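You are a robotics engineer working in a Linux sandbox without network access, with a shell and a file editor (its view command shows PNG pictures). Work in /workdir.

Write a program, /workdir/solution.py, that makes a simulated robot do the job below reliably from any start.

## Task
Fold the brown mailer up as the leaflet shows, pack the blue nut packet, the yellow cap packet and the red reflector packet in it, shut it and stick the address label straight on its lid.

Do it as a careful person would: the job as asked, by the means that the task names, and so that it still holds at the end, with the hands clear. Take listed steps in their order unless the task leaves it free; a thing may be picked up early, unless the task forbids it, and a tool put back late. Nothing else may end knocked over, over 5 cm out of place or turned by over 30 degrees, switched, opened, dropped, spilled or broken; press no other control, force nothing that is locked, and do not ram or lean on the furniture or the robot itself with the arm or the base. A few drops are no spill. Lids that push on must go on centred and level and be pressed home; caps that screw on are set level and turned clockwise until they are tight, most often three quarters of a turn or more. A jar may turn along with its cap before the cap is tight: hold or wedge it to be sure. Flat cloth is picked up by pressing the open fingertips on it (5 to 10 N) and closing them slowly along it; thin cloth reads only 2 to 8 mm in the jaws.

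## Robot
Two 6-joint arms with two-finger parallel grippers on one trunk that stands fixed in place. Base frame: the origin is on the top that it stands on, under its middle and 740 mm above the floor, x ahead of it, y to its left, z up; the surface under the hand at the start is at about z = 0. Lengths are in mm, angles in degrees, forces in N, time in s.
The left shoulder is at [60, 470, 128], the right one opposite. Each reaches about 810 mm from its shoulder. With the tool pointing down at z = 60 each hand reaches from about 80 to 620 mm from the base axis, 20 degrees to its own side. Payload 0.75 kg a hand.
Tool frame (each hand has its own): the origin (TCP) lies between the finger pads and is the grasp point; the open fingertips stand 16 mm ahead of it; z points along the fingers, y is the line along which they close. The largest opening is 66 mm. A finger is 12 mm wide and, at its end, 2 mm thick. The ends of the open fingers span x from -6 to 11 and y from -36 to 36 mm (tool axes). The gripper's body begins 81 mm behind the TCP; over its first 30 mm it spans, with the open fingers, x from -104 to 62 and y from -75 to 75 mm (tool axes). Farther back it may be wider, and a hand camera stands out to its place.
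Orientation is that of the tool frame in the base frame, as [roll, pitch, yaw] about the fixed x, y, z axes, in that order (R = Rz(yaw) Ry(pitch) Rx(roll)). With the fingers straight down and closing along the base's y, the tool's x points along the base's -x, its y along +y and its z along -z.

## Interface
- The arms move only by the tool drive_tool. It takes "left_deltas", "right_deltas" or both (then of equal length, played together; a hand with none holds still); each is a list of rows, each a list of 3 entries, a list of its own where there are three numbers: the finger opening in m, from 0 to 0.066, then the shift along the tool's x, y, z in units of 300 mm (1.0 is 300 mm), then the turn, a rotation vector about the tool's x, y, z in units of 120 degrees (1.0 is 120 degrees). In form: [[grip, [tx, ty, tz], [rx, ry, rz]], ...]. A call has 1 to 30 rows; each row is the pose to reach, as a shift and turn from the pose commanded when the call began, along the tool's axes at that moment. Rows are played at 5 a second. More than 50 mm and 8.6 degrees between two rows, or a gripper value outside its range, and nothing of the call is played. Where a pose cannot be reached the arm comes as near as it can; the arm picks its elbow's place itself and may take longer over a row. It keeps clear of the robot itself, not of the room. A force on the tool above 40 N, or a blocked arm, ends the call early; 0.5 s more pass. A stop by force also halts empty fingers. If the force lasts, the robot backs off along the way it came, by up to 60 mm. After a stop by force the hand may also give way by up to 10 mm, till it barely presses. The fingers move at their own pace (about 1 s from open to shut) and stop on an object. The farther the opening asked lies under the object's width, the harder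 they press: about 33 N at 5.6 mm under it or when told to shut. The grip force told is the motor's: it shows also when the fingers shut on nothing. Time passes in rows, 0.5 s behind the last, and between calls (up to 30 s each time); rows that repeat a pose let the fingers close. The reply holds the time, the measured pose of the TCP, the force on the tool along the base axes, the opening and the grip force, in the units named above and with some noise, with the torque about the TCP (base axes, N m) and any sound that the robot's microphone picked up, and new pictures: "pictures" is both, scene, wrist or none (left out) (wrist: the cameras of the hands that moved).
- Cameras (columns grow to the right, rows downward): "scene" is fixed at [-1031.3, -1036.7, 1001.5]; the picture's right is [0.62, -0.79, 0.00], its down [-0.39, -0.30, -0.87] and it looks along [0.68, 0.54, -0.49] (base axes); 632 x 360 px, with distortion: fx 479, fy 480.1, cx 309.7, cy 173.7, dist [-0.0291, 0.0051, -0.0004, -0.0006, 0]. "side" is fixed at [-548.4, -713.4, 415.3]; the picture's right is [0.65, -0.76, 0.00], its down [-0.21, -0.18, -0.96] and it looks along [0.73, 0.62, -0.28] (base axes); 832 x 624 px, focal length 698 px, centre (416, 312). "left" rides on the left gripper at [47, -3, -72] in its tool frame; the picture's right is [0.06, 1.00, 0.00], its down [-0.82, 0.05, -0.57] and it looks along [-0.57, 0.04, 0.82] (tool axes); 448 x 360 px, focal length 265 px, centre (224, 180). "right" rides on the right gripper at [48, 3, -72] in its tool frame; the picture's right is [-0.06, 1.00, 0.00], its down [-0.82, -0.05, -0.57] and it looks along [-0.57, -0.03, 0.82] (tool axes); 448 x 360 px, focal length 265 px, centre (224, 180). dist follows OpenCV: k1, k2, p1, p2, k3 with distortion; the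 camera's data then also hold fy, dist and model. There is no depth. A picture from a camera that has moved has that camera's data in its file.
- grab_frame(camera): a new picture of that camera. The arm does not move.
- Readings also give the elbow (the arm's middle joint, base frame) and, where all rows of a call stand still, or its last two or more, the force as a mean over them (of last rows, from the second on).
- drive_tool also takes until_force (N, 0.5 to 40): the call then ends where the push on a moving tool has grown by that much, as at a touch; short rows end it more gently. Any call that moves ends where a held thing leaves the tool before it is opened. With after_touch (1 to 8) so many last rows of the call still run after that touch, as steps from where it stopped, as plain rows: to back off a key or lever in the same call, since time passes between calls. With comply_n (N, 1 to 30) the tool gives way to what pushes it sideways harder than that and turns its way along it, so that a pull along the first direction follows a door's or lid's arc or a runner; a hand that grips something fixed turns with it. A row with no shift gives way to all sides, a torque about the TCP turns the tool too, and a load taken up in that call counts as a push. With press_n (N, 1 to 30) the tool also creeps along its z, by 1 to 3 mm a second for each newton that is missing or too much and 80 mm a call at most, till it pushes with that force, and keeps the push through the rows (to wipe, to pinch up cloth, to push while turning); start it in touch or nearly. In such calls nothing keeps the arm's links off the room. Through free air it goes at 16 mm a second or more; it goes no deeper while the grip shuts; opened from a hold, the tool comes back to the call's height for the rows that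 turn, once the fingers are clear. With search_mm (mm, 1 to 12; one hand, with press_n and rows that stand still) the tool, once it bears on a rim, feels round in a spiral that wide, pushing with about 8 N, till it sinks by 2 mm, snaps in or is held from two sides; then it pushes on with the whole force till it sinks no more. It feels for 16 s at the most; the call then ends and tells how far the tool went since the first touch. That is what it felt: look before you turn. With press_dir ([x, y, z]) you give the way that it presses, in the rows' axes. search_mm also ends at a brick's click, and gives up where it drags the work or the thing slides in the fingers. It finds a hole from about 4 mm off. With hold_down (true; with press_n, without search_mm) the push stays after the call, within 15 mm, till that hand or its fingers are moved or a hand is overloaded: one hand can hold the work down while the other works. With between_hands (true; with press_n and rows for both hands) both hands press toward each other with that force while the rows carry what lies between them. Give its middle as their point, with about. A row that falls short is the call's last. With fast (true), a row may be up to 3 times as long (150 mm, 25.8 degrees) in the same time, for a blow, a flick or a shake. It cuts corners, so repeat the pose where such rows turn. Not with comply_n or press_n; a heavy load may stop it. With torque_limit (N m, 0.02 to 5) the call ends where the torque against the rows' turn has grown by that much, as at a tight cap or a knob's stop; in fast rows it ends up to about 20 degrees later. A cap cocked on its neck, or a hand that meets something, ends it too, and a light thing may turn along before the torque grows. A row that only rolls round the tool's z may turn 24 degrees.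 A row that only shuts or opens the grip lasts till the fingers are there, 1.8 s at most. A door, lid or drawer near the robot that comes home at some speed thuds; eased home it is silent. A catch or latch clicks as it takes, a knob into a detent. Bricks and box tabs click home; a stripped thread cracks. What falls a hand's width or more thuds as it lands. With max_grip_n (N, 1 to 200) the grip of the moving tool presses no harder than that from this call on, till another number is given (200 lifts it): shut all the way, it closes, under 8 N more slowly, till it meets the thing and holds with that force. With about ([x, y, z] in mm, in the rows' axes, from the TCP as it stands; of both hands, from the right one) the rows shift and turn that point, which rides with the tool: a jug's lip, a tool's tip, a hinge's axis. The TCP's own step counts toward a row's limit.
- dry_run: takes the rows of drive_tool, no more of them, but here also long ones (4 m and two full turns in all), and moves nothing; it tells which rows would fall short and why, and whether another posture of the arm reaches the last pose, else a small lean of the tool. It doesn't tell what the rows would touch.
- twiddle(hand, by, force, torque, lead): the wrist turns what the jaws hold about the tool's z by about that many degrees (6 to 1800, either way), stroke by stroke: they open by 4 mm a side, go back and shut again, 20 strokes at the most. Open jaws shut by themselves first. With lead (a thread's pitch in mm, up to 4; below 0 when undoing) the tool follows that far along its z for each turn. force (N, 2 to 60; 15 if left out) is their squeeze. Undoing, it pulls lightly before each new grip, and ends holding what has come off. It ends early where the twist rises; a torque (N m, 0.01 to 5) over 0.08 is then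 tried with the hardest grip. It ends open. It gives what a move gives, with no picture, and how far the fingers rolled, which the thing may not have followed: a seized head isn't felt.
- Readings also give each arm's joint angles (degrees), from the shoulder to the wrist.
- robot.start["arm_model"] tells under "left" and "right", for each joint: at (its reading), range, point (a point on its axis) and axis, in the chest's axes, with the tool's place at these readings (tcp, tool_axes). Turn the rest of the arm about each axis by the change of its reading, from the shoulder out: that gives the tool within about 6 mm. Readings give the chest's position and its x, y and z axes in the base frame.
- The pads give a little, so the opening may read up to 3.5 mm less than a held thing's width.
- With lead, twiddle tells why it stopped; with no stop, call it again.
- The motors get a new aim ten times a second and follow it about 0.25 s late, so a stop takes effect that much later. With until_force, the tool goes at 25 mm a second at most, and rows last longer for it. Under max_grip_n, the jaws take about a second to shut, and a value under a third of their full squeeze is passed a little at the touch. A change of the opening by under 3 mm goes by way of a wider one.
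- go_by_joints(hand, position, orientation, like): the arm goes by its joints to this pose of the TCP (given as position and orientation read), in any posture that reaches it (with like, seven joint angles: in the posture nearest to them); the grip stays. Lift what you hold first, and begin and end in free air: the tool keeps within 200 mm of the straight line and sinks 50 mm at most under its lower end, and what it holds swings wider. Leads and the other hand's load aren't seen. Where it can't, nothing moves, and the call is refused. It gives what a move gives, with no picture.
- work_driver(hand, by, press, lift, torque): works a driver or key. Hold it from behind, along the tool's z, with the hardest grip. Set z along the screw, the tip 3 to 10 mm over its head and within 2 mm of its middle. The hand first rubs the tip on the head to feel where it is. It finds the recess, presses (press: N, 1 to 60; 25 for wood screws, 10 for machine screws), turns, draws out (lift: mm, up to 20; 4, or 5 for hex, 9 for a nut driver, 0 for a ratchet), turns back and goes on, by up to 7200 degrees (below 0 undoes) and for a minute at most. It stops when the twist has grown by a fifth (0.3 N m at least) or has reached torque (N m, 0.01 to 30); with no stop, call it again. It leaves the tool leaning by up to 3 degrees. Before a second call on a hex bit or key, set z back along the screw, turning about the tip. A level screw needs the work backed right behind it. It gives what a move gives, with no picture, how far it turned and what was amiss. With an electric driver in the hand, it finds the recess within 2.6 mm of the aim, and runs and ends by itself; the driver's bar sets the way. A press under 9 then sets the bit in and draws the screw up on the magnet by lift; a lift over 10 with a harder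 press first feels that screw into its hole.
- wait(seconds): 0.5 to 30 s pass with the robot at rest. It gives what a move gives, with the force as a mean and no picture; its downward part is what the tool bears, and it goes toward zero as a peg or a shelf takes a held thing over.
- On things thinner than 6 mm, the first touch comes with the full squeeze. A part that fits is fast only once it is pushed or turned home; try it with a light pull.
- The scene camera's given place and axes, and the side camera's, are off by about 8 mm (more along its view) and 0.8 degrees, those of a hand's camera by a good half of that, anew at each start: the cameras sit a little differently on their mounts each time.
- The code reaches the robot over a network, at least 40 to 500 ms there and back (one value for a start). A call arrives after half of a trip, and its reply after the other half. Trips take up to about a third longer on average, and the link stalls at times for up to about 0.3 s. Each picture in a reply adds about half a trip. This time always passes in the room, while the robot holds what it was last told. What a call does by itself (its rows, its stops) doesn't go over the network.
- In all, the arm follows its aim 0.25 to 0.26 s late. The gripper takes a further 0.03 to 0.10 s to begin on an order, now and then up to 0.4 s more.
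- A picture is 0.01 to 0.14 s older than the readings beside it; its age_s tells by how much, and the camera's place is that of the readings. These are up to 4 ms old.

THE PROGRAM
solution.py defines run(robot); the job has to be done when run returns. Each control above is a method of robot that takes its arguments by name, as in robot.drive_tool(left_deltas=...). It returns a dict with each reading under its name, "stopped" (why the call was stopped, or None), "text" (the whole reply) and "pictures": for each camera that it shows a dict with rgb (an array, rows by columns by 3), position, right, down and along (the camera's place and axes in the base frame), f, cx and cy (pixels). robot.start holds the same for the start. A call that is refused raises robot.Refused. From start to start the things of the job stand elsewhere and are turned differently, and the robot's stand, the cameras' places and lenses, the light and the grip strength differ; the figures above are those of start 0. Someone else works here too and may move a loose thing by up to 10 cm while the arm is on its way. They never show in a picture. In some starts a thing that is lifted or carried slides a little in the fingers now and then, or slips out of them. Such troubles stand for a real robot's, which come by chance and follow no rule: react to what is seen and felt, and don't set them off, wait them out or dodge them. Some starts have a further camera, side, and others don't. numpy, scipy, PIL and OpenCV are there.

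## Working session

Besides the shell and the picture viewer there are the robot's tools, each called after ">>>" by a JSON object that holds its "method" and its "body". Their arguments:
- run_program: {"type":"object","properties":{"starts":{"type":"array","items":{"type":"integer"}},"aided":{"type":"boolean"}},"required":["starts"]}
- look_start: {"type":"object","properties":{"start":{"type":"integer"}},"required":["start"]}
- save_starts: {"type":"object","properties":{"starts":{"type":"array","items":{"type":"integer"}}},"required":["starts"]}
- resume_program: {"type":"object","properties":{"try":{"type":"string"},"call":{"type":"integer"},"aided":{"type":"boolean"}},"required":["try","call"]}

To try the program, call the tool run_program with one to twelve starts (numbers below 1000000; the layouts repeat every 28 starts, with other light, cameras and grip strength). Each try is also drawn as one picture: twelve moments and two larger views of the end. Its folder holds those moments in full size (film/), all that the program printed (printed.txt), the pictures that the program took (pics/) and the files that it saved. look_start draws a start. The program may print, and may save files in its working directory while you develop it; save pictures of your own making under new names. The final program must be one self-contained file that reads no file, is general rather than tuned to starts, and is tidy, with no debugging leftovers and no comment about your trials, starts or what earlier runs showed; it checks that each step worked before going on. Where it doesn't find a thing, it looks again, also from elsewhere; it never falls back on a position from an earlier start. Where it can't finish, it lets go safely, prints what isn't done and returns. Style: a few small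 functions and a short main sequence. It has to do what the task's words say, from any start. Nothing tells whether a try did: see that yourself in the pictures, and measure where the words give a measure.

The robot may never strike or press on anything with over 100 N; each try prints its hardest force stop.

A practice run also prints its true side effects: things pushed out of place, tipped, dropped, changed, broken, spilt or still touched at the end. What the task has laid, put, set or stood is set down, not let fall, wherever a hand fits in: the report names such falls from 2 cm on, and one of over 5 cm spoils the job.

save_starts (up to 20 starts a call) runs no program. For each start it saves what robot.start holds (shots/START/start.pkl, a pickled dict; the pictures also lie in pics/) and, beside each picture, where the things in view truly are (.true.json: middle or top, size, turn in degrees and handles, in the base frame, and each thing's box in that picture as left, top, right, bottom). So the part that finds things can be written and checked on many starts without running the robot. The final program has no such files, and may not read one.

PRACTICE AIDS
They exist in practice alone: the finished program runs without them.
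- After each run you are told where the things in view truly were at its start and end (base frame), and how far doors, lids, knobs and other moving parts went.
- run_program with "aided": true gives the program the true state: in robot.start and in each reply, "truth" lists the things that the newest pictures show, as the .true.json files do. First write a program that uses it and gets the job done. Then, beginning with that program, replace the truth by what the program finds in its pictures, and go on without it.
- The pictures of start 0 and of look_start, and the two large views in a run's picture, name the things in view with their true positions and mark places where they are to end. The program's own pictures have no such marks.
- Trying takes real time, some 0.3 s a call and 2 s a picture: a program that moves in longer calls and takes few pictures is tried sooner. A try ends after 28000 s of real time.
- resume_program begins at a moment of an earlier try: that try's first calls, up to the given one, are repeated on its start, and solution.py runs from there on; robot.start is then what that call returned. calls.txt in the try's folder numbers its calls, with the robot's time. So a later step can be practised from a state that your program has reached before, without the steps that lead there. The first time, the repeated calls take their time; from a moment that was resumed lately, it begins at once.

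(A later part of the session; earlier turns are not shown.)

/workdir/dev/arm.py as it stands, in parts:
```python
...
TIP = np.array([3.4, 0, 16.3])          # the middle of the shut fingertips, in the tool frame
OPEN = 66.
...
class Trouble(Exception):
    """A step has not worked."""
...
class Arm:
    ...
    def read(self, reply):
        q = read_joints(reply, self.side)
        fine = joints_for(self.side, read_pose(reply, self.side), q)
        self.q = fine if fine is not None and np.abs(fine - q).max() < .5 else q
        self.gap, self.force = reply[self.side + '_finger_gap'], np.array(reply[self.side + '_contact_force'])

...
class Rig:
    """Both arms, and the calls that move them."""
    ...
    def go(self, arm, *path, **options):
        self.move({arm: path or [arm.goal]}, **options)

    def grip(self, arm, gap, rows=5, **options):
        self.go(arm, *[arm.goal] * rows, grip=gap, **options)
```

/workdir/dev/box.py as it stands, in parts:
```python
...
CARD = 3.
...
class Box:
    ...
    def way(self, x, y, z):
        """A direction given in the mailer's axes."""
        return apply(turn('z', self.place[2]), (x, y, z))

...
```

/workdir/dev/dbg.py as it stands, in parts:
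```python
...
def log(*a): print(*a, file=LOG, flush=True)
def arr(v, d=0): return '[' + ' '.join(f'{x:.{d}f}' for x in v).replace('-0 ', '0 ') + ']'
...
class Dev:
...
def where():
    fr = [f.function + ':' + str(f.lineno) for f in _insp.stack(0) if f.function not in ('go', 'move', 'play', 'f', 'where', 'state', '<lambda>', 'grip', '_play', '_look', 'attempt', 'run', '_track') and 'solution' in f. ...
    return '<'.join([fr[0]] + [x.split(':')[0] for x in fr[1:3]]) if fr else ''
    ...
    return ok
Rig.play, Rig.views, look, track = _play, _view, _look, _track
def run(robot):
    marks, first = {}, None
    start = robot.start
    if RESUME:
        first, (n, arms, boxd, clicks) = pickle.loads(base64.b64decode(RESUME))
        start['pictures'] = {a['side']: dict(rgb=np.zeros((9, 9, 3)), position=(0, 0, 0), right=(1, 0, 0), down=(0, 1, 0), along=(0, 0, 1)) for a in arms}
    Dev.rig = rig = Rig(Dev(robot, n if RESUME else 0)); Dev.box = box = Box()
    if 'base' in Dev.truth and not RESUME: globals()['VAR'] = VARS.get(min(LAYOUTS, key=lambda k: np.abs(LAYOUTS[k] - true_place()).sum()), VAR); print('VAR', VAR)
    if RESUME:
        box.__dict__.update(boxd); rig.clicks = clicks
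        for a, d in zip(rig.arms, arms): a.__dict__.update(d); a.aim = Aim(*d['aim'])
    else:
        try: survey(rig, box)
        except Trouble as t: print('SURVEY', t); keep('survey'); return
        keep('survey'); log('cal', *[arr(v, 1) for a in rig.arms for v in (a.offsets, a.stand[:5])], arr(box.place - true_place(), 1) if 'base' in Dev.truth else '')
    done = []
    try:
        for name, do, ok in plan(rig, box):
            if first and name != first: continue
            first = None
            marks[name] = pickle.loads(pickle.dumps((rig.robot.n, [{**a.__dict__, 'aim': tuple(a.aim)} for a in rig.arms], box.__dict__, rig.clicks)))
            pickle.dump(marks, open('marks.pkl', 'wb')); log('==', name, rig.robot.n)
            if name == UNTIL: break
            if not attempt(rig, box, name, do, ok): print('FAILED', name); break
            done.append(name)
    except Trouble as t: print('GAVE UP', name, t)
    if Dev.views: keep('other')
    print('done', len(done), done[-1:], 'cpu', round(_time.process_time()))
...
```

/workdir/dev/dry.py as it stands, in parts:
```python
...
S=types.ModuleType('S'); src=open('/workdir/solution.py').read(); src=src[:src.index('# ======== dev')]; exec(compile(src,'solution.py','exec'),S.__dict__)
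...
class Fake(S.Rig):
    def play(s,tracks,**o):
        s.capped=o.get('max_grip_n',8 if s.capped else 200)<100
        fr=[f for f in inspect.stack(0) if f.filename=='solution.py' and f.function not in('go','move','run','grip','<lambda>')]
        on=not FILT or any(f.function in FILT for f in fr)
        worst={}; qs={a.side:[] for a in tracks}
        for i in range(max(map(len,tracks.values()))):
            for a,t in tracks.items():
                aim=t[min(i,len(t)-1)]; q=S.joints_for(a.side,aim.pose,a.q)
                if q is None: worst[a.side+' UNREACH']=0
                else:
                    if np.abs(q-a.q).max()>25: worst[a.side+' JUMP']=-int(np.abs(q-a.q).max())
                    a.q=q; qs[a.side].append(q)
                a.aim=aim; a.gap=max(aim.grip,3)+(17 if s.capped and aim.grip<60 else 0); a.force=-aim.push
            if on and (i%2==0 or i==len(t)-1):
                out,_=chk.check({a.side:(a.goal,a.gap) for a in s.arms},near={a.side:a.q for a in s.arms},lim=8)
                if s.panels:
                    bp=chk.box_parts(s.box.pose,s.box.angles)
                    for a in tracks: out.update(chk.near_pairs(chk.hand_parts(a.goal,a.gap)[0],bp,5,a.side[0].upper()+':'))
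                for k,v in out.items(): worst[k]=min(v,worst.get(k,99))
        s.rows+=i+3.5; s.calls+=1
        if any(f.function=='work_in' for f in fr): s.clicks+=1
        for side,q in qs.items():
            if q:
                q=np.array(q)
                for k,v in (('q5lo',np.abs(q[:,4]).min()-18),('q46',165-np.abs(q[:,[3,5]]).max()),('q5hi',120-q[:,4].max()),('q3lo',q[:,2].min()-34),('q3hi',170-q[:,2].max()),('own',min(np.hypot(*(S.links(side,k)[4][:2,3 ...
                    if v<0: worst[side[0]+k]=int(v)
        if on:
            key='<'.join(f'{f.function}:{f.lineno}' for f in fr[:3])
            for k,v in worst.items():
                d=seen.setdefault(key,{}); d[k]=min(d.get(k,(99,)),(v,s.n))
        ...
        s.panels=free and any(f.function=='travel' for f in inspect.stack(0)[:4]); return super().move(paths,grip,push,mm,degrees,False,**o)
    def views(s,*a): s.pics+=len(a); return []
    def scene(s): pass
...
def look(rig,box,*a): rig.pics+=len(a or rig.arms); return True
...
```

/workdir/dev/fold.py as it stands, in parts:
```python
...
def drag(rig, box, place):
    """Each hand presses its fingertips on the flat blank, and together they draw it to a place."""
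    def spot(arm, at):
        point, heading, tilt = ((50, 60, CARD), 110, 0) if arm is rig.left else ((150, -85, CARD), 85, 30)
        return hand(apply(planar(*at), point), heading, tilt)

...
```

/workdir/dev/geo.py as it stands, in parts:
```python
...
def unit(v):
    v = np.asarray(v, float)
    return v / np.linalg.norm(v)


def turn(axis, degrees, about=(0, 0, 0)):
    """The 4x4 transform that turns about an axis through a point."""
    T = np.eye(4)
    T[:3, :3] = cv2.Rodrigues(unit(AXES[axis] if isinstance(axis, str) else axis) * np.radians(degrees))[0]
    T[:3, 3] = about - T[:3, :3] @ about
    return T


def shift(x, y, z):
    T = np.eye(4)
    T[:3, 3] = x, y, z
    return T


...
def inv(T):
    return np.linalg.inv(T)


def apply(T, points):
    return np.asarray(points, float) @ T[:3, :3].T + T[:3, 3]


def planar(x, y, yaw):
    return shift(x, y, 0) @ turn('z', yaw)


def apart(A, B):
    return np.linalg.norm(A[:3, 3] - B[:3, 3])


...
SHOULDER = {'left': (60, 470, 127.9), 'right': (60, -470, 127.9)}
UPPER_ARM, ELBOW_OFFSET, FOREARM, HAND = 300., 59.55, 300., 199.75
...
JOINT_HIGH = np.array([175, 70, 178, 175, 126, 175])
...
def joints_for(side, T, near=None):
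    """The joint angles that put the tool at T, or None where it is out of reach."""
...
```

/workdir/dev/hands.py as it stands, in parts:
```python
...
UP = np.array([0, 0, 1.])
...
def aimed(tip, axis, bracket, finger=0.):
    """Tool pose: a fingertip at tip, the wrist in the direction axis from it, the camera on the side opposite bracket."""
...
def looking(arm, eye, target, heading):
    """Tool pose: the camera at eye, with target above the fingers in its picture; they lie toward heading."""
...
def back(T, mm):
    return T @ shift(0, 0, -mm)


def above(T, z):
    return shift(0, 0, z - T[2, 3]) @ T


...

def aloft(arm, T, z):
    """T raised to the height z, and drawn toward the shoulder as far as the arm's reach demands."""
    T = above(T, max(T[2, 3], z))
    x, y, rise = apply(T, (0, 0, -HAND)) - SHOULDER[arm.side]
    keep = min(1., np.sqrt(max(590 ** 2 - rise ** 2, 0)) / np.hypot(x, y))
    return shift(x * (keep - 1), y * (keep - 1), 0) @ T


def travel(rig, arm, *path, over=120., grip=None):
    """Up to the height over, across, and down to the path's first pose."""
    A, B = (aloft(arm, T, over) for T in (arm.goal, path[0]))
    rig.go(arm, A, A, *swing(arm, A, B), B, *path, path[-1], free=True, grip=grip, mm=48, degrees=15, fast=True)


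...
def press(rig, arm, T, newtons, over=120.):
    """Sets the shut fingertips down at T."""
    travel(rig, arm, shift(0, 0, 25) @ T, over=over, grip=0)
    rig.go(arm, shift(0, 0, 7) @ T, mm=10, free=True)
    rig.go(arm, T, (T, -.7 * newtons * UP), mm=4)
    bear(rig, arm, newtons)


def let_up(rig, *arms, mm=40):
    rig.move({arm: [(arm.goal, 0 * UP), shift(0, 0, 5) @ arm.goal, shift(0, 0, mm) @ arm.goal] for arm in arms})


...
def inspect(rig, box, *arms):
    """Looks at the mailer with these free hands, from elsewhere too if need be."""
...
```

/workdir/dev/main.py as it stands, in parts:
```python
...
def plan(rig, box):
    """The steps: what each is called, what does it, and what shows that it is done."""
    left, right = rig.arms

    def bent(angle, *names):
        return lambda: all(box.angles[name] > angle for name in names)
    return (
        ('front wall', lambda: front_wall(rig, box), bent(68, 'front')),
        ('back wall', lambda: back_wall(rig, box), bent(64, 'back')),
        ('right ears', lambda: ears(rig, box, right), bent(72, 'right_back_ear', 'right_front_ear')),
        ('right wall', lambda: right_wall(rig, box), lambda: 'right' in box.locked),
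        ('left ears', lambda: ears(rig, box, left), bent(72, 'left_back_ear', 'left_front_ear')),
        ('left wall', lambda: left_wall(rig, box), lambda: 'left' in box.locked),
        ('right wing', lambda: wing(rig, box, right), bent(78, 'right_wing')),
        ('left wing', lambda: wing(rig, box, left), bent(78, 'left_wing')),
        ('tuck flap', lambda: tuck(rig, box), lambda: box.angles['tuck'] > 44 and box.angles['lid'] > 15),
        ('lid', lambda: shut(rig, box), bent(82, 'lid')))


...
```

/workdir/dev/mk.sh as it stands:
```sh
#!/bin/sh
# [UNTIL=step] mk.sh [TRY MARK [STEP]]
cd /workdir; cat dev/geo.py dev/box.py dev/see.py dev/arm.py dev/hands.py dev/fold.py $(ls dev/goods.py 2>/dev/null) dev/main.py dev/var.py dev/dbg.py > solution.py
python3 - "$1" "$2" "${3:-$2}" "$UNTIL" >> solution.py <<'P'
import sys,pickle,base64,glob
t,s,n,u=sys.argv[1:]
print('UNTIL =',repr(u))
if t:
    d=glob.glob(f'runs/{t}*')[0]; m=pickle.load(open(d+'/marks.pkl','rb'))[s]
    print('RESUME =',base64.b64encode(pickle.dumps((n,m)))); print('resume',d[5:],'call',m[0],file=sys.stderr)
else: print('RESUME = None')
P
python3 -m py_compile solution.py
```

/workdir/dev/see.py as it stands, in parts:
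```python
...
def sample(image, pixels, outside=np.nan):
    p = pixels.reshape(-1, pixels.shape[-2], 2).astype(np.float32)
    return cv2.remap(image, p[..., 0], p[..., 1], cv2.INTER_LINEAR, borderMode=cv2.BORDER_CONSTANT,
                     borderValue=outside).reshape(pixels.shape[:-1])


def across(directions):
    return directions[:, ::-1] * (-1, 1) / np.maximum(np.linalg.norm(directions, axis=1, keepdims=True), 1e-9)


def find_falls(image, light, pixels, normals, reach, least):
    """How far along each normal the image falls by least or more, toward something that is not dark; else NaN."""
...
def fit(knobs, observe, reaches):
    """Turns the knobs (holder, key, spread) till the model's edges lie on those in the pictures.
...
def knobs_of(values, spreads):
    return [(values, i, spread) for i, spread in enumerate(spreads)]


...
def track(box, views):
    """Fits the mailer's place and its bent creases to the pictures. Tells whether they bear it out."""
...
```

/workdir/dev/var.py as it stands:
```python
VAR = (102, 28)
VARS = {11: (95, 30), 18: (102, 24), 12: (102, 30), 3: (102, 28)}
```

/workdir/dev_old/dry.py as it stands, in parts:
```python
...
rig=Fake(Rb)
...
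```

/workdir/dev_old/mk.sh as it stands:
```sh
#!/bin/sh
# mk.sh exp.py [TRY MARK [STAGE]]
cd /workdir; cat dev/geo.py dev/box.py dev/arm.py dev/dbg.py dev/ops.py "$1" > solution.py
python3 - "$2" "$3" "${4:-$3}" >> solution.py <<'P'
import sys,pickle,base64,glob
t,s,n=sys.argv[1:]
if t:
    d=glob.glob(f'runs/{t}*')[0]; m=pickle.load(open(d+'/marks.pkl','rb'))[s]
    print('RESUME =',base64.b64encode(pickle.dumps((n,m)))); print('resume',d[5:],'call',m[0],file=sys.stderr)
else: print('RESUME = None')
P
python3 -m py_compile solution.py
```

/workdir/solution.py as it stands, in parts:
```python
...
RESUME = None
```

```bash
cd /workdir; cat >> dev/see.py <<'E'


class Slab:
    """A packet or the label: its size, its hue (None for white), and its top's middle, turn and dip within a frame."""

    def __init__(self, name, size, hue=None):
        self.name, self.size, self.hue = name, np.array(size, float), hue
        self.frame, self.place = np.eye(4), np.zeros(5)

    @property
    def pose(self):
        return self.frame @ shift(*self.place[:3]) @ turn('z', self.place[3]) @ turn('y', self.place[4])

    @property
    def corners(self):
        return np.array([(x, y, z) for x in (-.5, .5) for y in (-.5, .5) for z in (0, -1)]) * self.size

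    def put(self, pose):
        self.frame, self.place[:] = np.eye(4), (*pose[:3, 3], np.degrees(np.arctan2(pose[1, 0], pose[0, 0])), 0)

    def likeness(self, view):
        """For each pixel, from 0 to 1, how much it has this thing's colour."""
        hue, saturation, _ = cv2.split(cv2.cvtColor(view.colour / 255, cv2.COLOR_RGB2HSV))
        if self.hue is None:
            return cv2.morphologyEx(view.light.clip(0, 1) * (1.3 - saturation / .27).clip(0, 1), cv2.MORPH_CLOSE, np.ones((5, 5)))
        middle, spread, vivid = self.hue
        return ((2 - np.abs((hue - middle + 180) % 360 - 180) / spread).clip(0, 1) * ((saturation - vivid) / .25 + .5).clip(0, 1)
                * (view.light / .1 - 1).clip(0, 1))

    def edges(self, view):
        """Points on its silhouette (its own frame), their pixels and their outward normals."""
        ring = self.corners[cv2.convexHull(view.pixels(apply(self.pose, self.corners)).astype(np.float32), returnPoints=False)[:, 0]]
        rows = np.array([(a + (b - a) * t, (b - a) / 100) for a, b in zip(ring, np.roll(ring, -1, 0))
                         for t in np.linspace(0, 1, int(np.linalg.norm(b - a) / 4) + 2)[1:-1]]).reshape(-1, 2, 3)
        pixels, ahead = (view.pixels(apply(self.pose, points)) for points in (rows[:, 0], rows.sum(1)))
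        shown = (sample(view.open, pixels, 0) > .5) & ((pixels > 5) & (pixels < view.size - 6)).all(1)
        return rows[shown, 0], pixels[shown], -across(ahead - pixels)[shown]


def follow(thing, view, spreads=(8, 8, 6, 8, .01), reaches=(14, 9, 5, 3)):
    """Fits a slab to its edges in a picture. Tells whether the picture bears it out."""
    def observe(reach):
        points, pixels, normals = thing.edges(view)
        found = find_falls(likeness, view.open, pixels, normals, reach, .25)
        ok = ~np.isnan(found)
        at = ((pixels * normals).sum(1) + found)[ok]
        observe.hits = ok
        return lambda: (view.pixels(apply(thing.pose, points[ok])) * normals[ok]).sum(1) - at
    likeness, before = thing.likeness(view), thing.place.copy()
    if len(thing.edges(view)[0]) > 20:
        fit(knobs_of(thing.place, spreads), observe, reaches)
        observe(2)
        if observe.hits.sum() > max(20, .6 * len(observe.hits)):
            return True
    thing.place[:] = before
    return False


def spot(thing, view, level):
    """Seeks a slab whose top lies about at this level, all over a picture. Tells whether it is there."""
    ground = np.dstack([*np.mgrid[-80:400:2., -420:200:2.], np.full((240, 310), level - thing.size[2] / 3)])
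    plan_view = sample(thing.likeness(view) * view.open, view.pixels(ground), 0)
    patch, best = np.dstack([*np.mgrid[-58:59:2., -58:59:2.], np.zeros((59, 59))]), []
    for yaw in range(-60, 120, 9):
        outside = (np.abs(apply(turn('z', -yaw), patch)) - thing.size / 2)[..., :2].max(2)
        own = (outside < -1) if thing.hue is None else (outside > -5) & (outside < 3)
        other = (outside > 2) & (outside < 8) if thing.hue is None else (outside > 7) & (outside < 12) | (outside < -9)
        score = cv2.filter2D(plan_view, -1, own / own.sum() - other / other.sum())
        best.append((score.max(), *ground.reshape(-1, 3)[score.argmax(), :2], yaw))
    score, x, y, yaw = max(best)
    thing.put(shift(x, y, level) @ turn('z', yaw))
    return score > .15 and follow(thing, view)
E
cat > dev/goods.py <<'E'


# ---------------------------------------------------------------- packing and labelling

LID_TOP = 61.


def peer(rig, arm, target, height=290):
    """A picture of a spot, from above."""
    out = unit(np.subtract(target, SHOULDER[arm.side]) * (1, 1, 0))
    travel(rig, arm, looking(arm, target + height * (UP - .4 * out), target, np.degrees(np.arctan2(out[1], out[0]))), grip=OPEN, over=170)
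    return rig.views(arm)[0]


def locate(rig, thing, level, spots):
    for x, y in spots:
        if spot(thing, peer(rig, rig.right, (x, y, level), 330 - level), level):
            return
    raise Trouble(f'the {thing.name} is not to be seen')


def packed(box, packet):
    """Whether a packet lies in the mailer, out of the way of the wings and the tuck flap."""
    corners = apply(inv(box.pose) @ packet.pose, packet.corners)
    return np.all((corners > (-49, -85, -9)) & (corners < (60, 85, 45)))


def packet_grasp(packet):
    """The tool across a packet, leaning away from the robot's post and from the label."""
    packet.place[3] = (packet.place[3] + 60) % 180 - 60
    aside = packet.pose[:2, 1] @ (-.09, -.11)
    return aimed((3, 0, -10.5), (.26, aside, 1), (1, 0, 0))


def take_packet(rig, box, packet):
    """Gives the tool's pose in the packet's frame, or None if it lies in the mailer already."""
    arm, seen = rig.right, False
    for _ in range(5):
        if not seen:
            locate(rig, packet, 28, ((90, -190), (130, -50), (box.place[0] - 20, box.place[1]), (30, -250), (240, -200)))
        if packed(box, packet):
            return None
        held = packet_grasp(packet)
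        travel(rig, arm, shift(0, 0, 60) @ packet.pose @ held, grip=packet.size[1] + 15, over=170)
        seen = follow(packet, rig.views(arm)[0])
        if seen and apart(shift(0, 0, 60) @ packet.pose @ held, arm.goal) < 12:
            rig.go(arm, shift(0, 0, 22) @ packet.pose @ held, mm=15, free=True)
            rig.go(arm, packet.pose @ held, mm=10)
            rig.grip(arm, 0, 6, max_grip_n=18)
            if abs(arm.gap - packet.size[1]) > 6:
                raise Trouble(f'the fingers have missed the {packet.name}')
            return held
    raise Trouble(f'the {packet.name} does not stay in place')


def pack(rig, box, packet, s):
    """Lays a packet in the mailer's middle, or, tipped so that the fingers clear the wall, at the side s."""
    arm, width = rig.right, packet.size[1]

    def lying(tip):
        return (box.pose @ shift(3, s * (78 - width), CARD + .5) @ turn('x', tip * s)
                @ shift(0, s * width / 2, packet.size[2]) @ turn('z', 180))

    def doors():
        return [shift(*box.way(x, y * s, z)) @ lying(16) @ held for x, y, z in ((-25, -8, 92), (-5, -6, 70))]
    held = take_packet(rig, box, packet)
    if held is None:
        return
    rig.go(arm, shift(0, 0, 30) @ arm.goal, mm=15)
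    travel(rig, arm, doors()[0], over=130, gently=True)
    if not look(rig, box, rig.left):
        inspect(rig, box, rig.left)
    rig.go(arm, *doors(), shift(0, 0, 12) @ lying(16) @ held, free=True, mm=20)
    rig.go(arm, lying(16) @ held, mm=4)
    rig.go(arm, *[arm.goal] * 4, back(arm.goal, 20), *doors()[::-1], grip=width + 7, max_grip_n=200)
    packet.put(lying(0))
    if not follow(packet, rig.views(arm)[0]):
        locate(rig, packet, 19, [box.place[:2] + (-20, y) for y in (30 * s, 60 * s + 20)])


def label_hand(pitch, x=-26., z=0.):
    """The tool pinching the label's near end, in the frame of the label as it lies flat."""
    return aimed((x, 0, z), (-np.cos(np.radians(pitch)), 0, np.sin(np.radians(pitch))), (0, 1, 0))


def take_label(rig, label):
    """Pinches the end that stands out from the feeder, and peels the label off."""
    arm = rig.right
    locate(rig, label, 87, ((220, -200), (180, -130), (250, -270)))
    if not follow(label, peer(rig, arm, label.place[:3].copy(), 170), (8, 8, 3, 8, .01)):
        raise Trouble('the label is not clearly seen')
    label.place[3] = (label.place[3] + 90) % 180 - 90
    travel(rig, arm, label.pose @ back(label_hand(20), 45), grip=30, over=190)
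    rig.go(arm, label.pose @ back(label_hand(20), 32), free=True)
    rig.go(arm, label.pose @ label_hand(20), mm=10)
    rig.grip(arm, 0, 5)
    rig.go(arm, *[label.pose @ label_hand(20, x - 26, z) for x, z in ((1, 8), (4, 20), (9, 35), (12, 60))], mm=4)


def over_lid(rig, box):
    """The left hand's view from straight above the label's place."""
    eye, target = apply(box.pose, [(45, 25, 285), (15, -18, LID_TOP)])
    travel(rig, rig.left, looking(rig.left, eye, target, -60), grip=OPEN, over=200)
    return rig.views(rig.left)[0]


def slip_of(rig, box, label):
    """How the label has shifted in the fingers, as a transform of the tool's frame."""
    label.frame, label.place[:] = rig.right.pose @ inv(label_hand(-6, 0)), (26, 0, 0, 0, 0)
    frame = inv(rig.right.pose) @ label.pose
    if not follow(label, over_lid(rig, box), (5, 5, 1, 8, 4), (22, 14, 8, 5, 3)):
        raise Trouble('the label is not in the fingers')
    x, y, _, yaw, _ = label.place
    return frame @ planar(x - 26, y, yaw) @ inv(frame)


def thumb(x, y, z=0.):
    return aimed((x, y, z), (.3, .35, 1), (0, 1, 0))


def make_room(rig, box):
    """Draws the shut mailer away from the robot's post, which the hand with the label has to pass."""
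    for _ in range(3):
        if box.place[0] + box.place[2] > 243:
            return
        press(rig, rig.left, box.pose @ thumb(0, 0, LID_TOP), 9)
        box.place[0] = 255 - box.place[2]
        rig.go(rig.left, (rig.left.goal, (4, 0, -9)), box.pose @ thumb(0, 0, LID_TOP), mm=5)
        let_up(rig, rig.left)
        inspect(rig, box)


def stick_label(rig, box, label):
    """Sets the label's far end on the lid, rolls the rest down, lets go of it and dabs it flat."""
    helper, arm = rig.arms
    make_room(rig, box)
    take_label(rig, label)
    if not look(rig, box, helper):
        inspect(rig, box, helper)
    spot_on_lid = box.pose @ shift(2, -18, LID_TOP)
    travel(rig, arm, spot_on_lid @ label_hand(31, -14, 58), over=170, gently=True)
    undo = inv(slip_of(rig, box, label))
    way_down = ((31, -13.5, 50), (31, -13.5, 40), (32, -19, 31), (34, -23.5, 21), (37, -26.5, 12), (40, -28, 6))
    path = [spot_on_lid @ label_hand(*at) @ undo for at in way_down]
    rig.go(arm, path[0], free=True, mm=10)
    rig.go(arm, *path[1:], mm=3)
    press(rig, helper, spot_on_lid @ thumb(22, 0), 8, over=200)
    rig.go(arm, *[(shift(*box.way(.32 * gap, 0, .38 * gap)) @ path[-1], None, gap) for gap in (4, 8, 8)])
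    rig.go(arm, *[shift(*box.way(*way)) @ arm.goal for way in ((-8, 0, 0), (-20, 0, 3))], mm=3)
    rig.go(arm, shift(*box.way(0, -60, 50)) @ arm.goal, shift(*box.way(40, -170, 90)) @ arm.goal)
    let_up(rig, helper, mm=12)
    for x, y in ((8, 0), (-6, 0), (-20, 0), (-34, 0), (-33, 20), (-33, -20), (0, -20), (0, 20), (35, 20), (35, 0), (35, -20)):
        lifted, down = (spot_on_lid @ thumb(x, y, z) for z in (11, 0))
        rig.go(helper, lifted, down, (down, -6 * UP), (down, 0 * UP), lifted, mm=8)
    check_label(rig, box, label)


def check_label(rig, box, label):
    """Finds the label on the lid; its place is then given in the mailer's frame."""
    view = over_lid(rig, box)
    track(box, [view])
    label.frame, label.place[:] = box.pose, (2, -18, LID_TOP, 0, 0)
    if not follow(label, view, (8, 8, 1, 8, .01), (22, 14, 8, 5, 3)):
        label.frame = np.eye(4)
        raise Trouble('the label is not on the lid')


def labelled(label):
    x, y, _, yaw, _ = label.place
    return abs(x - 2) < 15 and abs(y + 18) < 15 and abs(yaw) < 6 and not np.allclose(label.frame, np.eye(4))
E
python3 - <<'E'
def sub(f,a,b,n=1):
    s=open(f).read(); assert a in s,(f,a); open(f,'w').write(s.replace(a,b,n))
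sub('dev/hands.py','''def travel(rig, arm, *path, over=120., grip=None):''','''def travel(rig, arm, *path, over=120., grip=None, gently=False):''')
sub('dev/hands.py','''free=True, grip=grip, mm=48, degrees=15, fast=True)''','''free=True, grip=grip,
           **({} if gently else {'mm': 48, 'degrees': 15, 'fast': True}))''')
sub('dev/fold.py','def spot(arm, at)','def hold(arm, at)'); sub('dev/fold.py','spot(arm, ','hold(arm, ',9)
sub('dev/main.py','''    left, right = rig.arms
''','''    left, right = rig.arms
    label = Slab('address label', (80, 56, 0))
    blue, red, yellow = (Slab('blue nut packet', (70, 45, 16), (209, 12, .33)), Slab('red reflector packet', (75, 40, 16), (1, 10, .38)),
                         Slab('yellow cap packet', (80, 46, 16), (45, 6, .47)))
''')
sub('dev/main.py','''        ('right wing',''','''        ('blue packet', lambda: pack(rig, box, blue, -1), lambda: packed(box, blue)),
        ('red packet', lambda: pack(rig, box, red, 1), lambda: packed(box, red)),
        ('yellow packet', lambda: pack(rig, box, yellow, 0), lambda: packed(box, yellow)),
        ('right wing',''')
sub('dev/main.py','''bent(82, 'lid')))''','''bent(82, 'lid')),
        ('label', lambda: stick_label(rig, box, label), lambda: labelled(label)))''')
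E
cat > dev/dryx.py <<'E'
def _spot(thing,view,level):
    t=S.TRUTH[thing.name]; thing.put(S.shift(*t['centre'][:2],level)@S.turn('z',t['yaw']+(90 if 'label' in thing.name else 0))); return True
S.spot=_spot; S.follow=lambda *a:True; S.track=lambda *a:True
E
sed -i 's/def views(s,\*a): s.pics+=len(a); return \[\]/def views(s,*a): s.pics+=len(a); return [None]*len(a)/; s/a.gap=max(aim.grip,3)+(17 if s.capped and aim.grip<60 else 0)/a.gap=43 if any(f.function=="pack" for f in fr) and aim.grip<5 else max(aim.grip,3)+(17 if s.capped and aim.grip<60 else 0)/; s/s.panels=free and any(f.function==.travel. for f in inspect.stack(0)\[:4\])/s.panels=any(f.function in("travel","pack") for f in inspect.stack(0)[:4])/' dev/dry.py; sed -n 70,90p dev/chk.py
sh dev/mk.sh; python3 dev/dry.py 18,11,0,3,9 pack stick_label | cut -c1-220
```

```text
            if abs(n[2])<1e-3: continue
            m=np.zeros(zb.shape,np.uint8); pi=np.round(p[:,:2]).astype(np.int32); cv2.fillConvexPoly(m,pi,1); cv2.polylines(m,[pi],True,2)
            z=np.clip(p[0,2]-(n[0]*(xx-p[0,0])+n[1]*(yy-p[0,1]))/n[2],p[:,2].min(),p[:,2].max()); k=(m>0)&(z>zb); zb[k]=z[k]
            img[k]=np.array(col)*(.55+.45*abs(unit(n)[2])); img[k&(m==2)]=np.array(col)*.4
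    return img
def sheet(ims,cols=4):
    ims=ims+[ims[0]*0]*(-len(ims)%cols)
    cv2.imwrite('/workdir/pics/m.png',np.vstack([np.hstack(ims[i:i+cols]) for i in range(0,len(ims),cols)])[...,::-1])
def place_world(T):
    f=T['label feeder']; F=planar(*f['centre'][:2],f['yaw']+90); l=T.get('mailer leaflet',dict(centre=(490,150),yaw=-90))
    WORLD['feeder']=(cube((-59,59),(-60,60),(0,87)),F); WORLD['board']=(cube((-290,70),(-85,85),(0,12)),F)
    WORLD['leaflet']=(Hull([(x,y,z) for y in(-210,210) for x,z in((-96,0),(57,265),(96,0))]),planar(*l['centre'][:2],l['yaw']+90))
18 TROUBLE the right hand cannot reach [ 214. -127.  280.] ['inspect:839', 'watch:831', 'travel:777', 'swing:762']
11 TROUBLE the right hand cannot reach [ 214. -127.  279.] ['inspect:839', 'watch:831', 'travel:777', 'swing:762']
0 TROUBLE the right hand cannot reach [ 214. -126.  280.] ['inspect:839', 'watch:831', 'travel:777', 'swing:762']
3 TROUBLE the right hand cannot reach [ 214. -126.  279.] ['inspect:839', 'watch:831', 'travel:777', 'swing:762']
9 TROUBLE the right hand cannot reach [ 214. -126.  280.] ['inspect:839', 'watch:831', 'travel:777', 'swing:762']
take_packet:1341<pack:1359 R:f+/board=7@0 R:f-/board=0@3
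take_packet:1342<pack:1359 R:f+/board=7@0 R:f-/board=1@3
pack:1367 R:rail/front=3@3 R:f-/base=1@3
pack:1368 R:rail/front=3@3 R:f-/base=0@0 R:f+/right_inner=5@0
calls 198 sim s 451 pics 50
```

```bash
cd /workdir; sed -i 's/return aimed((3, 0, -10.5), (.26, aside, 1), (1, 0, 0))/return aimed((3, 0, -9), (.2, aside, 1), (1, 0, 0))/; s/lying(16)/lying(14)/g' dev/goods.py; cat >> dev/dryx.py <<'E'
if os.environ.get('Q'):
    _sw=S.__dict__.setdefault('_sw',S.swing)
    def swing(arm,A,B):
        if S.joints_for(arm.side,A,arm.q) is None: print('Q',arm.q.round(),A[:3,3].round())
        return _sw(arm,A,B)
    S.swing=swing
E
sh dev/mk.sh; Q=1 python3 dev/dry.py 18 pack stick_label | cut -c1-220
```

```text
Q [  80.   48.   38.  -16.  111. -106.] [186. -48. 260.]
18 TROUBLE the right hand cannot reach [ 214. -127.  280.] ['watch:831', 'travel:777', 'swing:8', 'swing:762']
take_packet:1341<pack:1359 R:f+/board=9@18 R:f-/board=2@18
take_packet:1342<pack:1359 R:f+/board=8@18 R:f-/board=3@18
pack:1367 R:f-/base=4@18
pack:1368 R:f+/right_inner=4@18 R:f-/base=2@18
calls 198 sim s 449 pics 50
```

```bash
cd /workdir; python3 - <<'E'
s=open('dev/hands.py').read()
a=s.index('def aloft('); b=s.index('def travel(')
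s=s[:a]+'''def aloft(arm, T, z):
    """T raised toward the height z as far as the wrist bends, and drawn in as far as the arm's reach demands."""
    for height in np.arange(z, T[2, 3], -15):
        x, y, rise = apply(above(T, height), (0, 0, -HAND)) - SHOULDER[arm.side]
        keep = min(1., np.sqrt(max(590 ** 2 - rise ** 2, 0)) / np.hypot(x, y))
        raised = shift(x * (keep - 1), y * (keep - 1), 0) @ above(T, height)
        q = joints_for(arm.side, raised, arm.q)
        if q is not None and q[4] < JOINT_HIGH[4] - 5:
            return raised
    return T


'''+s[b:]
open('dev/hands.py','w').write(s)
E
sh dev/mk.sh; python3 dev/dry.py 18,11,0,3,9,20 | grep -v "lown=-[0-9]*@[0-9]*$" | grep -v lever | cut -c1-220
```

```text
18 TROUBLE the left hand cannot reach [295.  53. 204.] ['slip_of:1408', 'over_lid:1400', 'travel:781', 'swing:762']
11 TROUBLE the left hand cannot reach [296.  53. 204.] ['slip_of:1408', 'over_lid:1400', 'travel:781', 'swing:762']
0 TROUBLE the left hand cannot reach [295.  52. 203.] ['slip_of:1408', 'over_lid:1400', 'travel:781', 'swing:762']
3 TROUBLE the left hand cannot reach [295.  52. 203.] ['slip_of:1408', 'over_lid:1400', 'travel:781', 'swing:762']
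9 TROUBLE the left hand cannot reach [296.  52. 204.] ['slip_of:1408', 'over_lid:1400', 'travel:781', 'swing:762']
20 TROUBLE the left hand cannot reach [296.  53. 203.] ['slip_of:1408', 'over_lid:1400', 'travel:781', 'swing:762']
travel:781<watch:835<survey:898 lown=-13@9 lq3lo=-9@3
travel:781<survey:904 lown=-148@11 LR:motor/bracket=17@20
travel:781<watch:835<survey:906 lown=-13@9 LR:motor/bracket=17@20
travel:781<watch:835<inspect:843 lown=-26@0 rq5hi=0@0
travel:781<raise_side:1133<right_wall:1199 R:rail/feeder=7@18 R:f+/feeder=4@18
raise_side:1134<right_wall:1199 R:rail/feeder=7@18 R:f+/feeder=4@18
raise_side:1136<right_wall:1199 R:rail/feeder=9@18 R:f+/feeder=6@18
roll_over:1154<right_wall:1201 rq3lo=-10@0
roll_over:1155<right_wall:1201 rq3lo=-9@0
press_home:1176<right_wall:1209 rq3lo=0@0
pinch:867<grab_side:1050<left_wall:1215 R:f+/feeder=9@18
raise_side:1132<left_wall:1215 R:f+/feeder=9@18
take_packet:1345<pack:1363 R:f+/board=3@0 R:f-/board=2@3 rown=-8@0
take_packet:1346<pack:1363 R:f+/board=4@0 R:f-/board=3@3 rown=-8@0
pack:1371 R:f-/base=3@3 R:f-/left_inner=3@3 R:f+/base=3@0 R:f-/left_top=4@3
pack:1372 R:f+/right_inner=4@0 R:f-/base=2@0 R:f+/base=3@0 R:f-/left_top=2@3 R:f-/left_inner=1@3
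pinch:867<grab_side:1050<wing:1231 R:f+/feeder=9@18
fold_flap:1090<wing:1241 LR:bracket/rail=14@0
fold_flap:1091<wing:1241 LR:bracket/rail=14@0
pinch:867<grab_side:1050<tuck:1253 R:f+/feeder=9@18
tuck:1259 LR:bracket/rail=10@0
travel:781<take_label:1390<stick_label:1434 R:bracket/block=8@18
take_label:1391<stick_label:1434 R:bracket/block=8@18
take_label:1392<stick_label:1434 R:bracket/block=8@18
take_label:1393<stick_label:1434 R:f+/feeder=9@0 R:f-/feeder=9@0
take_label:1394<stick_label:1434 R:f-/feeder=8@9 R:f+/feeder=9@20
travel:781<stick_label:1438 R:motor/bar=7@18
travel:781<take_packet:1341<pack:1363 rown=-8@0
take_packet:1344<pack:1363 rown=-8@0
pack:1366 rown=-8@0
travel:781<pack:1367 rown=-8@0
pack:1370 R:f-/left_inner=5@3
calls 313 sim s 722 pics 86
```

```bash
cd /workdir; python3 - <<'E'
def sub(f,a,b,n=1):
    s=open(f).read(); assert a in s,(f,a); open(f,'w').write(s.replace(a,b,n))
g='dev/goods.py'
sub(g,"[(45, 25, 285), (15, -18, LID_TOP)]","[(25, 62, 265), (12, -18, LID_TOP)]")
sub(g,"looking(rig.left, eye, target, -60)","looking(rig.left, eye, target, -80)")
sub(g,"box.place[0] + box.place[2] > 243","box.place[0] > 262")
sub(g,"box.place[0] = 255 - box.place[2]","box.place[0] = 275")
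sub(g,'''    travel(rig, arm, label.pose @ back(label_hand(20), 45), grip=30, over=190)
    rig.go(arm, label.pose @ back(label_hand(20), 32), free=True)
    rig.go(arm, label.pose @ label_hand(20), mm=10)
    rig.grip(arm, 0, 5)
    rig.go(arm, *[label.pose @ label_hand(20, x - 26, z) for x, z in ((1, 8), (4, 20), (9, 35), (12, 60))], mm=4)
''','''    askew = turn('y', np.interp(label.place[1], (-190, -150), (0, 10)), TIP)
    grasp = label.pose @ label_hand(20) @ askew
    travel(rig, arm, back(grasp, 45), grip=30, over=190)
    rig.go(arm, back(grasp, 32), free=True)
    rig.go(arm, grasp, mm=10)
    rig.grip(arm, 0, 5)
    rig.go(arm, *[label.pose @ label_hand(20, x - 26, z) @ askew for x, z in ((1, 8), (4, 20), (9, 35), (12, 60))], mm=4)
    return askew
''')
sub(g,'''    """Pinches the end that stands out from the feeder, and peels the label off."""''','''    """Pinches the end that stands out from the feeder, and peels the label off. Gives the hand's turn away from the post."""''')
s=open(g).read(); a=s.index('def slip_of'); b=s.index('def thumb')
s=s[:a]+'''def regrip(rig, box, label, askew):
    """The tool's turn and shift on the label, as the other hand's camera sees them."""
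    hinge = label_hand(-6, 0)
    label.frame, label.place[:] = rig.right.pose @ inv(hinge @ askew), (26, 0, 0, 0, 0)
    if not follow(label, over_lid(rig, box), (5, 5, 1, 8, 3), (22, 14, 8, 5, 3)):
        raise Trouble('the label is not in the fingers')
    x, y, _, yaw, _ = label.place
    return inv(hinge) @ inv(planar(x, y, yaw) @ shift(-26, 0, 0)) @ hinge @ askew


'''+s[b:]
open(g,'w').write(s)
sub(g,"    take_label(rig, label)\n","    askew = take_label(rig, label)\n")
sub(g,"label_hand(31, -14, 58), over","label_hand(31, -14, 58) @ askew, over")
sub(g,"undo = inv(slip_of(rig, box, label))","askew = regrip(rig, box, label, askew)")
sub(g,"@ undo for","@ askew for")
E
sh dev/mk.sh; python3 dev/dry.py 18,11,0,3,9,20 stick_label | grep -v "lown=-[0-9]*@[0-9]*$" | grep -v lever | cut -c1-220
```

```text
travel:781<take_label:1392<stick_label:1437 R:bracket/block=2@18 R:bracket/bar=2@18
take_label:1393<stick_label:1437 R:bracket/block=2@18 R:bracket/bar=7@18
take_label:1394<stick_label:1437 R:bracket/block=2@18
take_label:1395<stick_label:1437 R:f+/feeder=8@18 R:f-/feeder=8@9
take_label:1396<stick_label:1437 R:f+/feeder=9@9 R:f-/feeder=8@9
travel:781<stick_label:1441 R:motor/bar=7@18
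travel:781<over_lid:1403<regrip:1411 LR:f-/rail=14@9
stick_label:1445 LR:f-/rail=16@9
stick_label:1446 LR:f-/rail=15@18
calls 339 sim s 786 pics 90
```

```bash
cd /workdir; python3 - <<'E'
def sub(f,a,b,n=1):
    s=open(f).read(); assert a in s,(f,a); open(f,'w').write(s.replace(a,b,n))
g='dev/goods.py'
sub(g,"(-190, -150), (0, 10))","(-190, -150), (0, -12))")
sub(g,"(25, 62, 265)","(35, 66, 278)")
sub(g,"""(12, 60))], mm=4)
""","""(12, 60))], mm=4)
    rig.go(arm, label.pose @ label_hand(31, 50, 80) @ askew, mm=15)
""")
# dev: record goods pictures after the survey, and carry on past a failed packet
sub('dev/dbg.py',"""    done = []
""","""    if not RESUME and EXTRA: EXTRA(rig, box); keep('extra')
    done = []
""")
sub('dev/dbg.py',"print('FAILED', name); break","print('FAILED', name); assert 'packet' in name, name")
sub('dev/dbg.py',"    except Trouble as t: print('GAVE UP', name, t)","    except Trouble as t: print('GAVE UP', name, t)\n    except AssertionError: pass")
sub('dev/dbg.py',"Rig.play, Rig.views, look, track = _play, _view, _look, _track","""Rig.play, Rig.views, look, track = _play, _view, _look, _track
_follow0 = follow
def follow(thing, view, *a):
    prior = pickle.loads(pickle.dumps(thing.__dict__)); ok = _follow0(thing, view, *a); t = Dev.now.get(thing.name.replace(' ', '_')); keep('follow', prior)
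    yaw = np.degrees(np.arctan2(thing.pose[1, 0], thing.pose[0, 0]))
    log(Dev.rig.robot.n, 'FOLLOW', where(), thing.name[:3], ok, arr(thing.place, 1), t and 'err=' + arr(np.r_[thing.pose[:3, 3] - (0, 0, thing.size[2] / 2) - t['centre'], (yaw - t['yaw'] + 45) % 90 - 45], 1) + f" tilt {t['tilt']}")
    return ok""")
E
cat >> dev/var.py <<'E'
def EXTRA(rig, box):
    for s, lv, xy in ((Slab('blue nut packet', (70, 45, 16), (209, 12, .33)), 28, (90, -190)), (Slab('address label', (80, 56, 0)), 87, (220, -200))):
        try: locate(rig, s, lv, [xy])
        except Trouble as t: print(t)
E
sh dev/mk.sh; python3 dev/dry.py all pack stick_label | grep -v "lown=-[0-9]*@[0-9]*$" | grep -v lever | cut -c1-220
```

```text
take_packet:1345<pack:1363 R:f+/board=3@0 R:f-/board=2@1 rown=-19@27
take_packet:1346<pack:1363 R:f+/board=4@0 R:f-/board=3@1 rown=-19@27
pack:1371 R:f-/base=3@3 R:f+/base=3@0 R:f-/left_inner=3@3 R:f-/left_top=4@3
pack:1372 R:f+/right_inner=3@7 R:f-/base=2@0 R:f+/base=3@0 R:f-/left_top=2@3 R:f-/left_inner=1@3
travel:781<take_packet:1341<pack:1363 rown=-19@27
take_packet:1344<pack:1363 rown=-19@27
pack:1366 rown=-19@27
travel:781<pack:1367 rown=-19@27
take_label:1395<stick_label:1438 R:f+/feeder=8@1 R:f-/feeder=8@1
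take_label:1396<stick_label:1438 R:f-/feeder=8@1 R:f+/feeder=9@1
pack:1370 R:f-/left_inner=5@3
calls 340 sim s 787 pics 90
```

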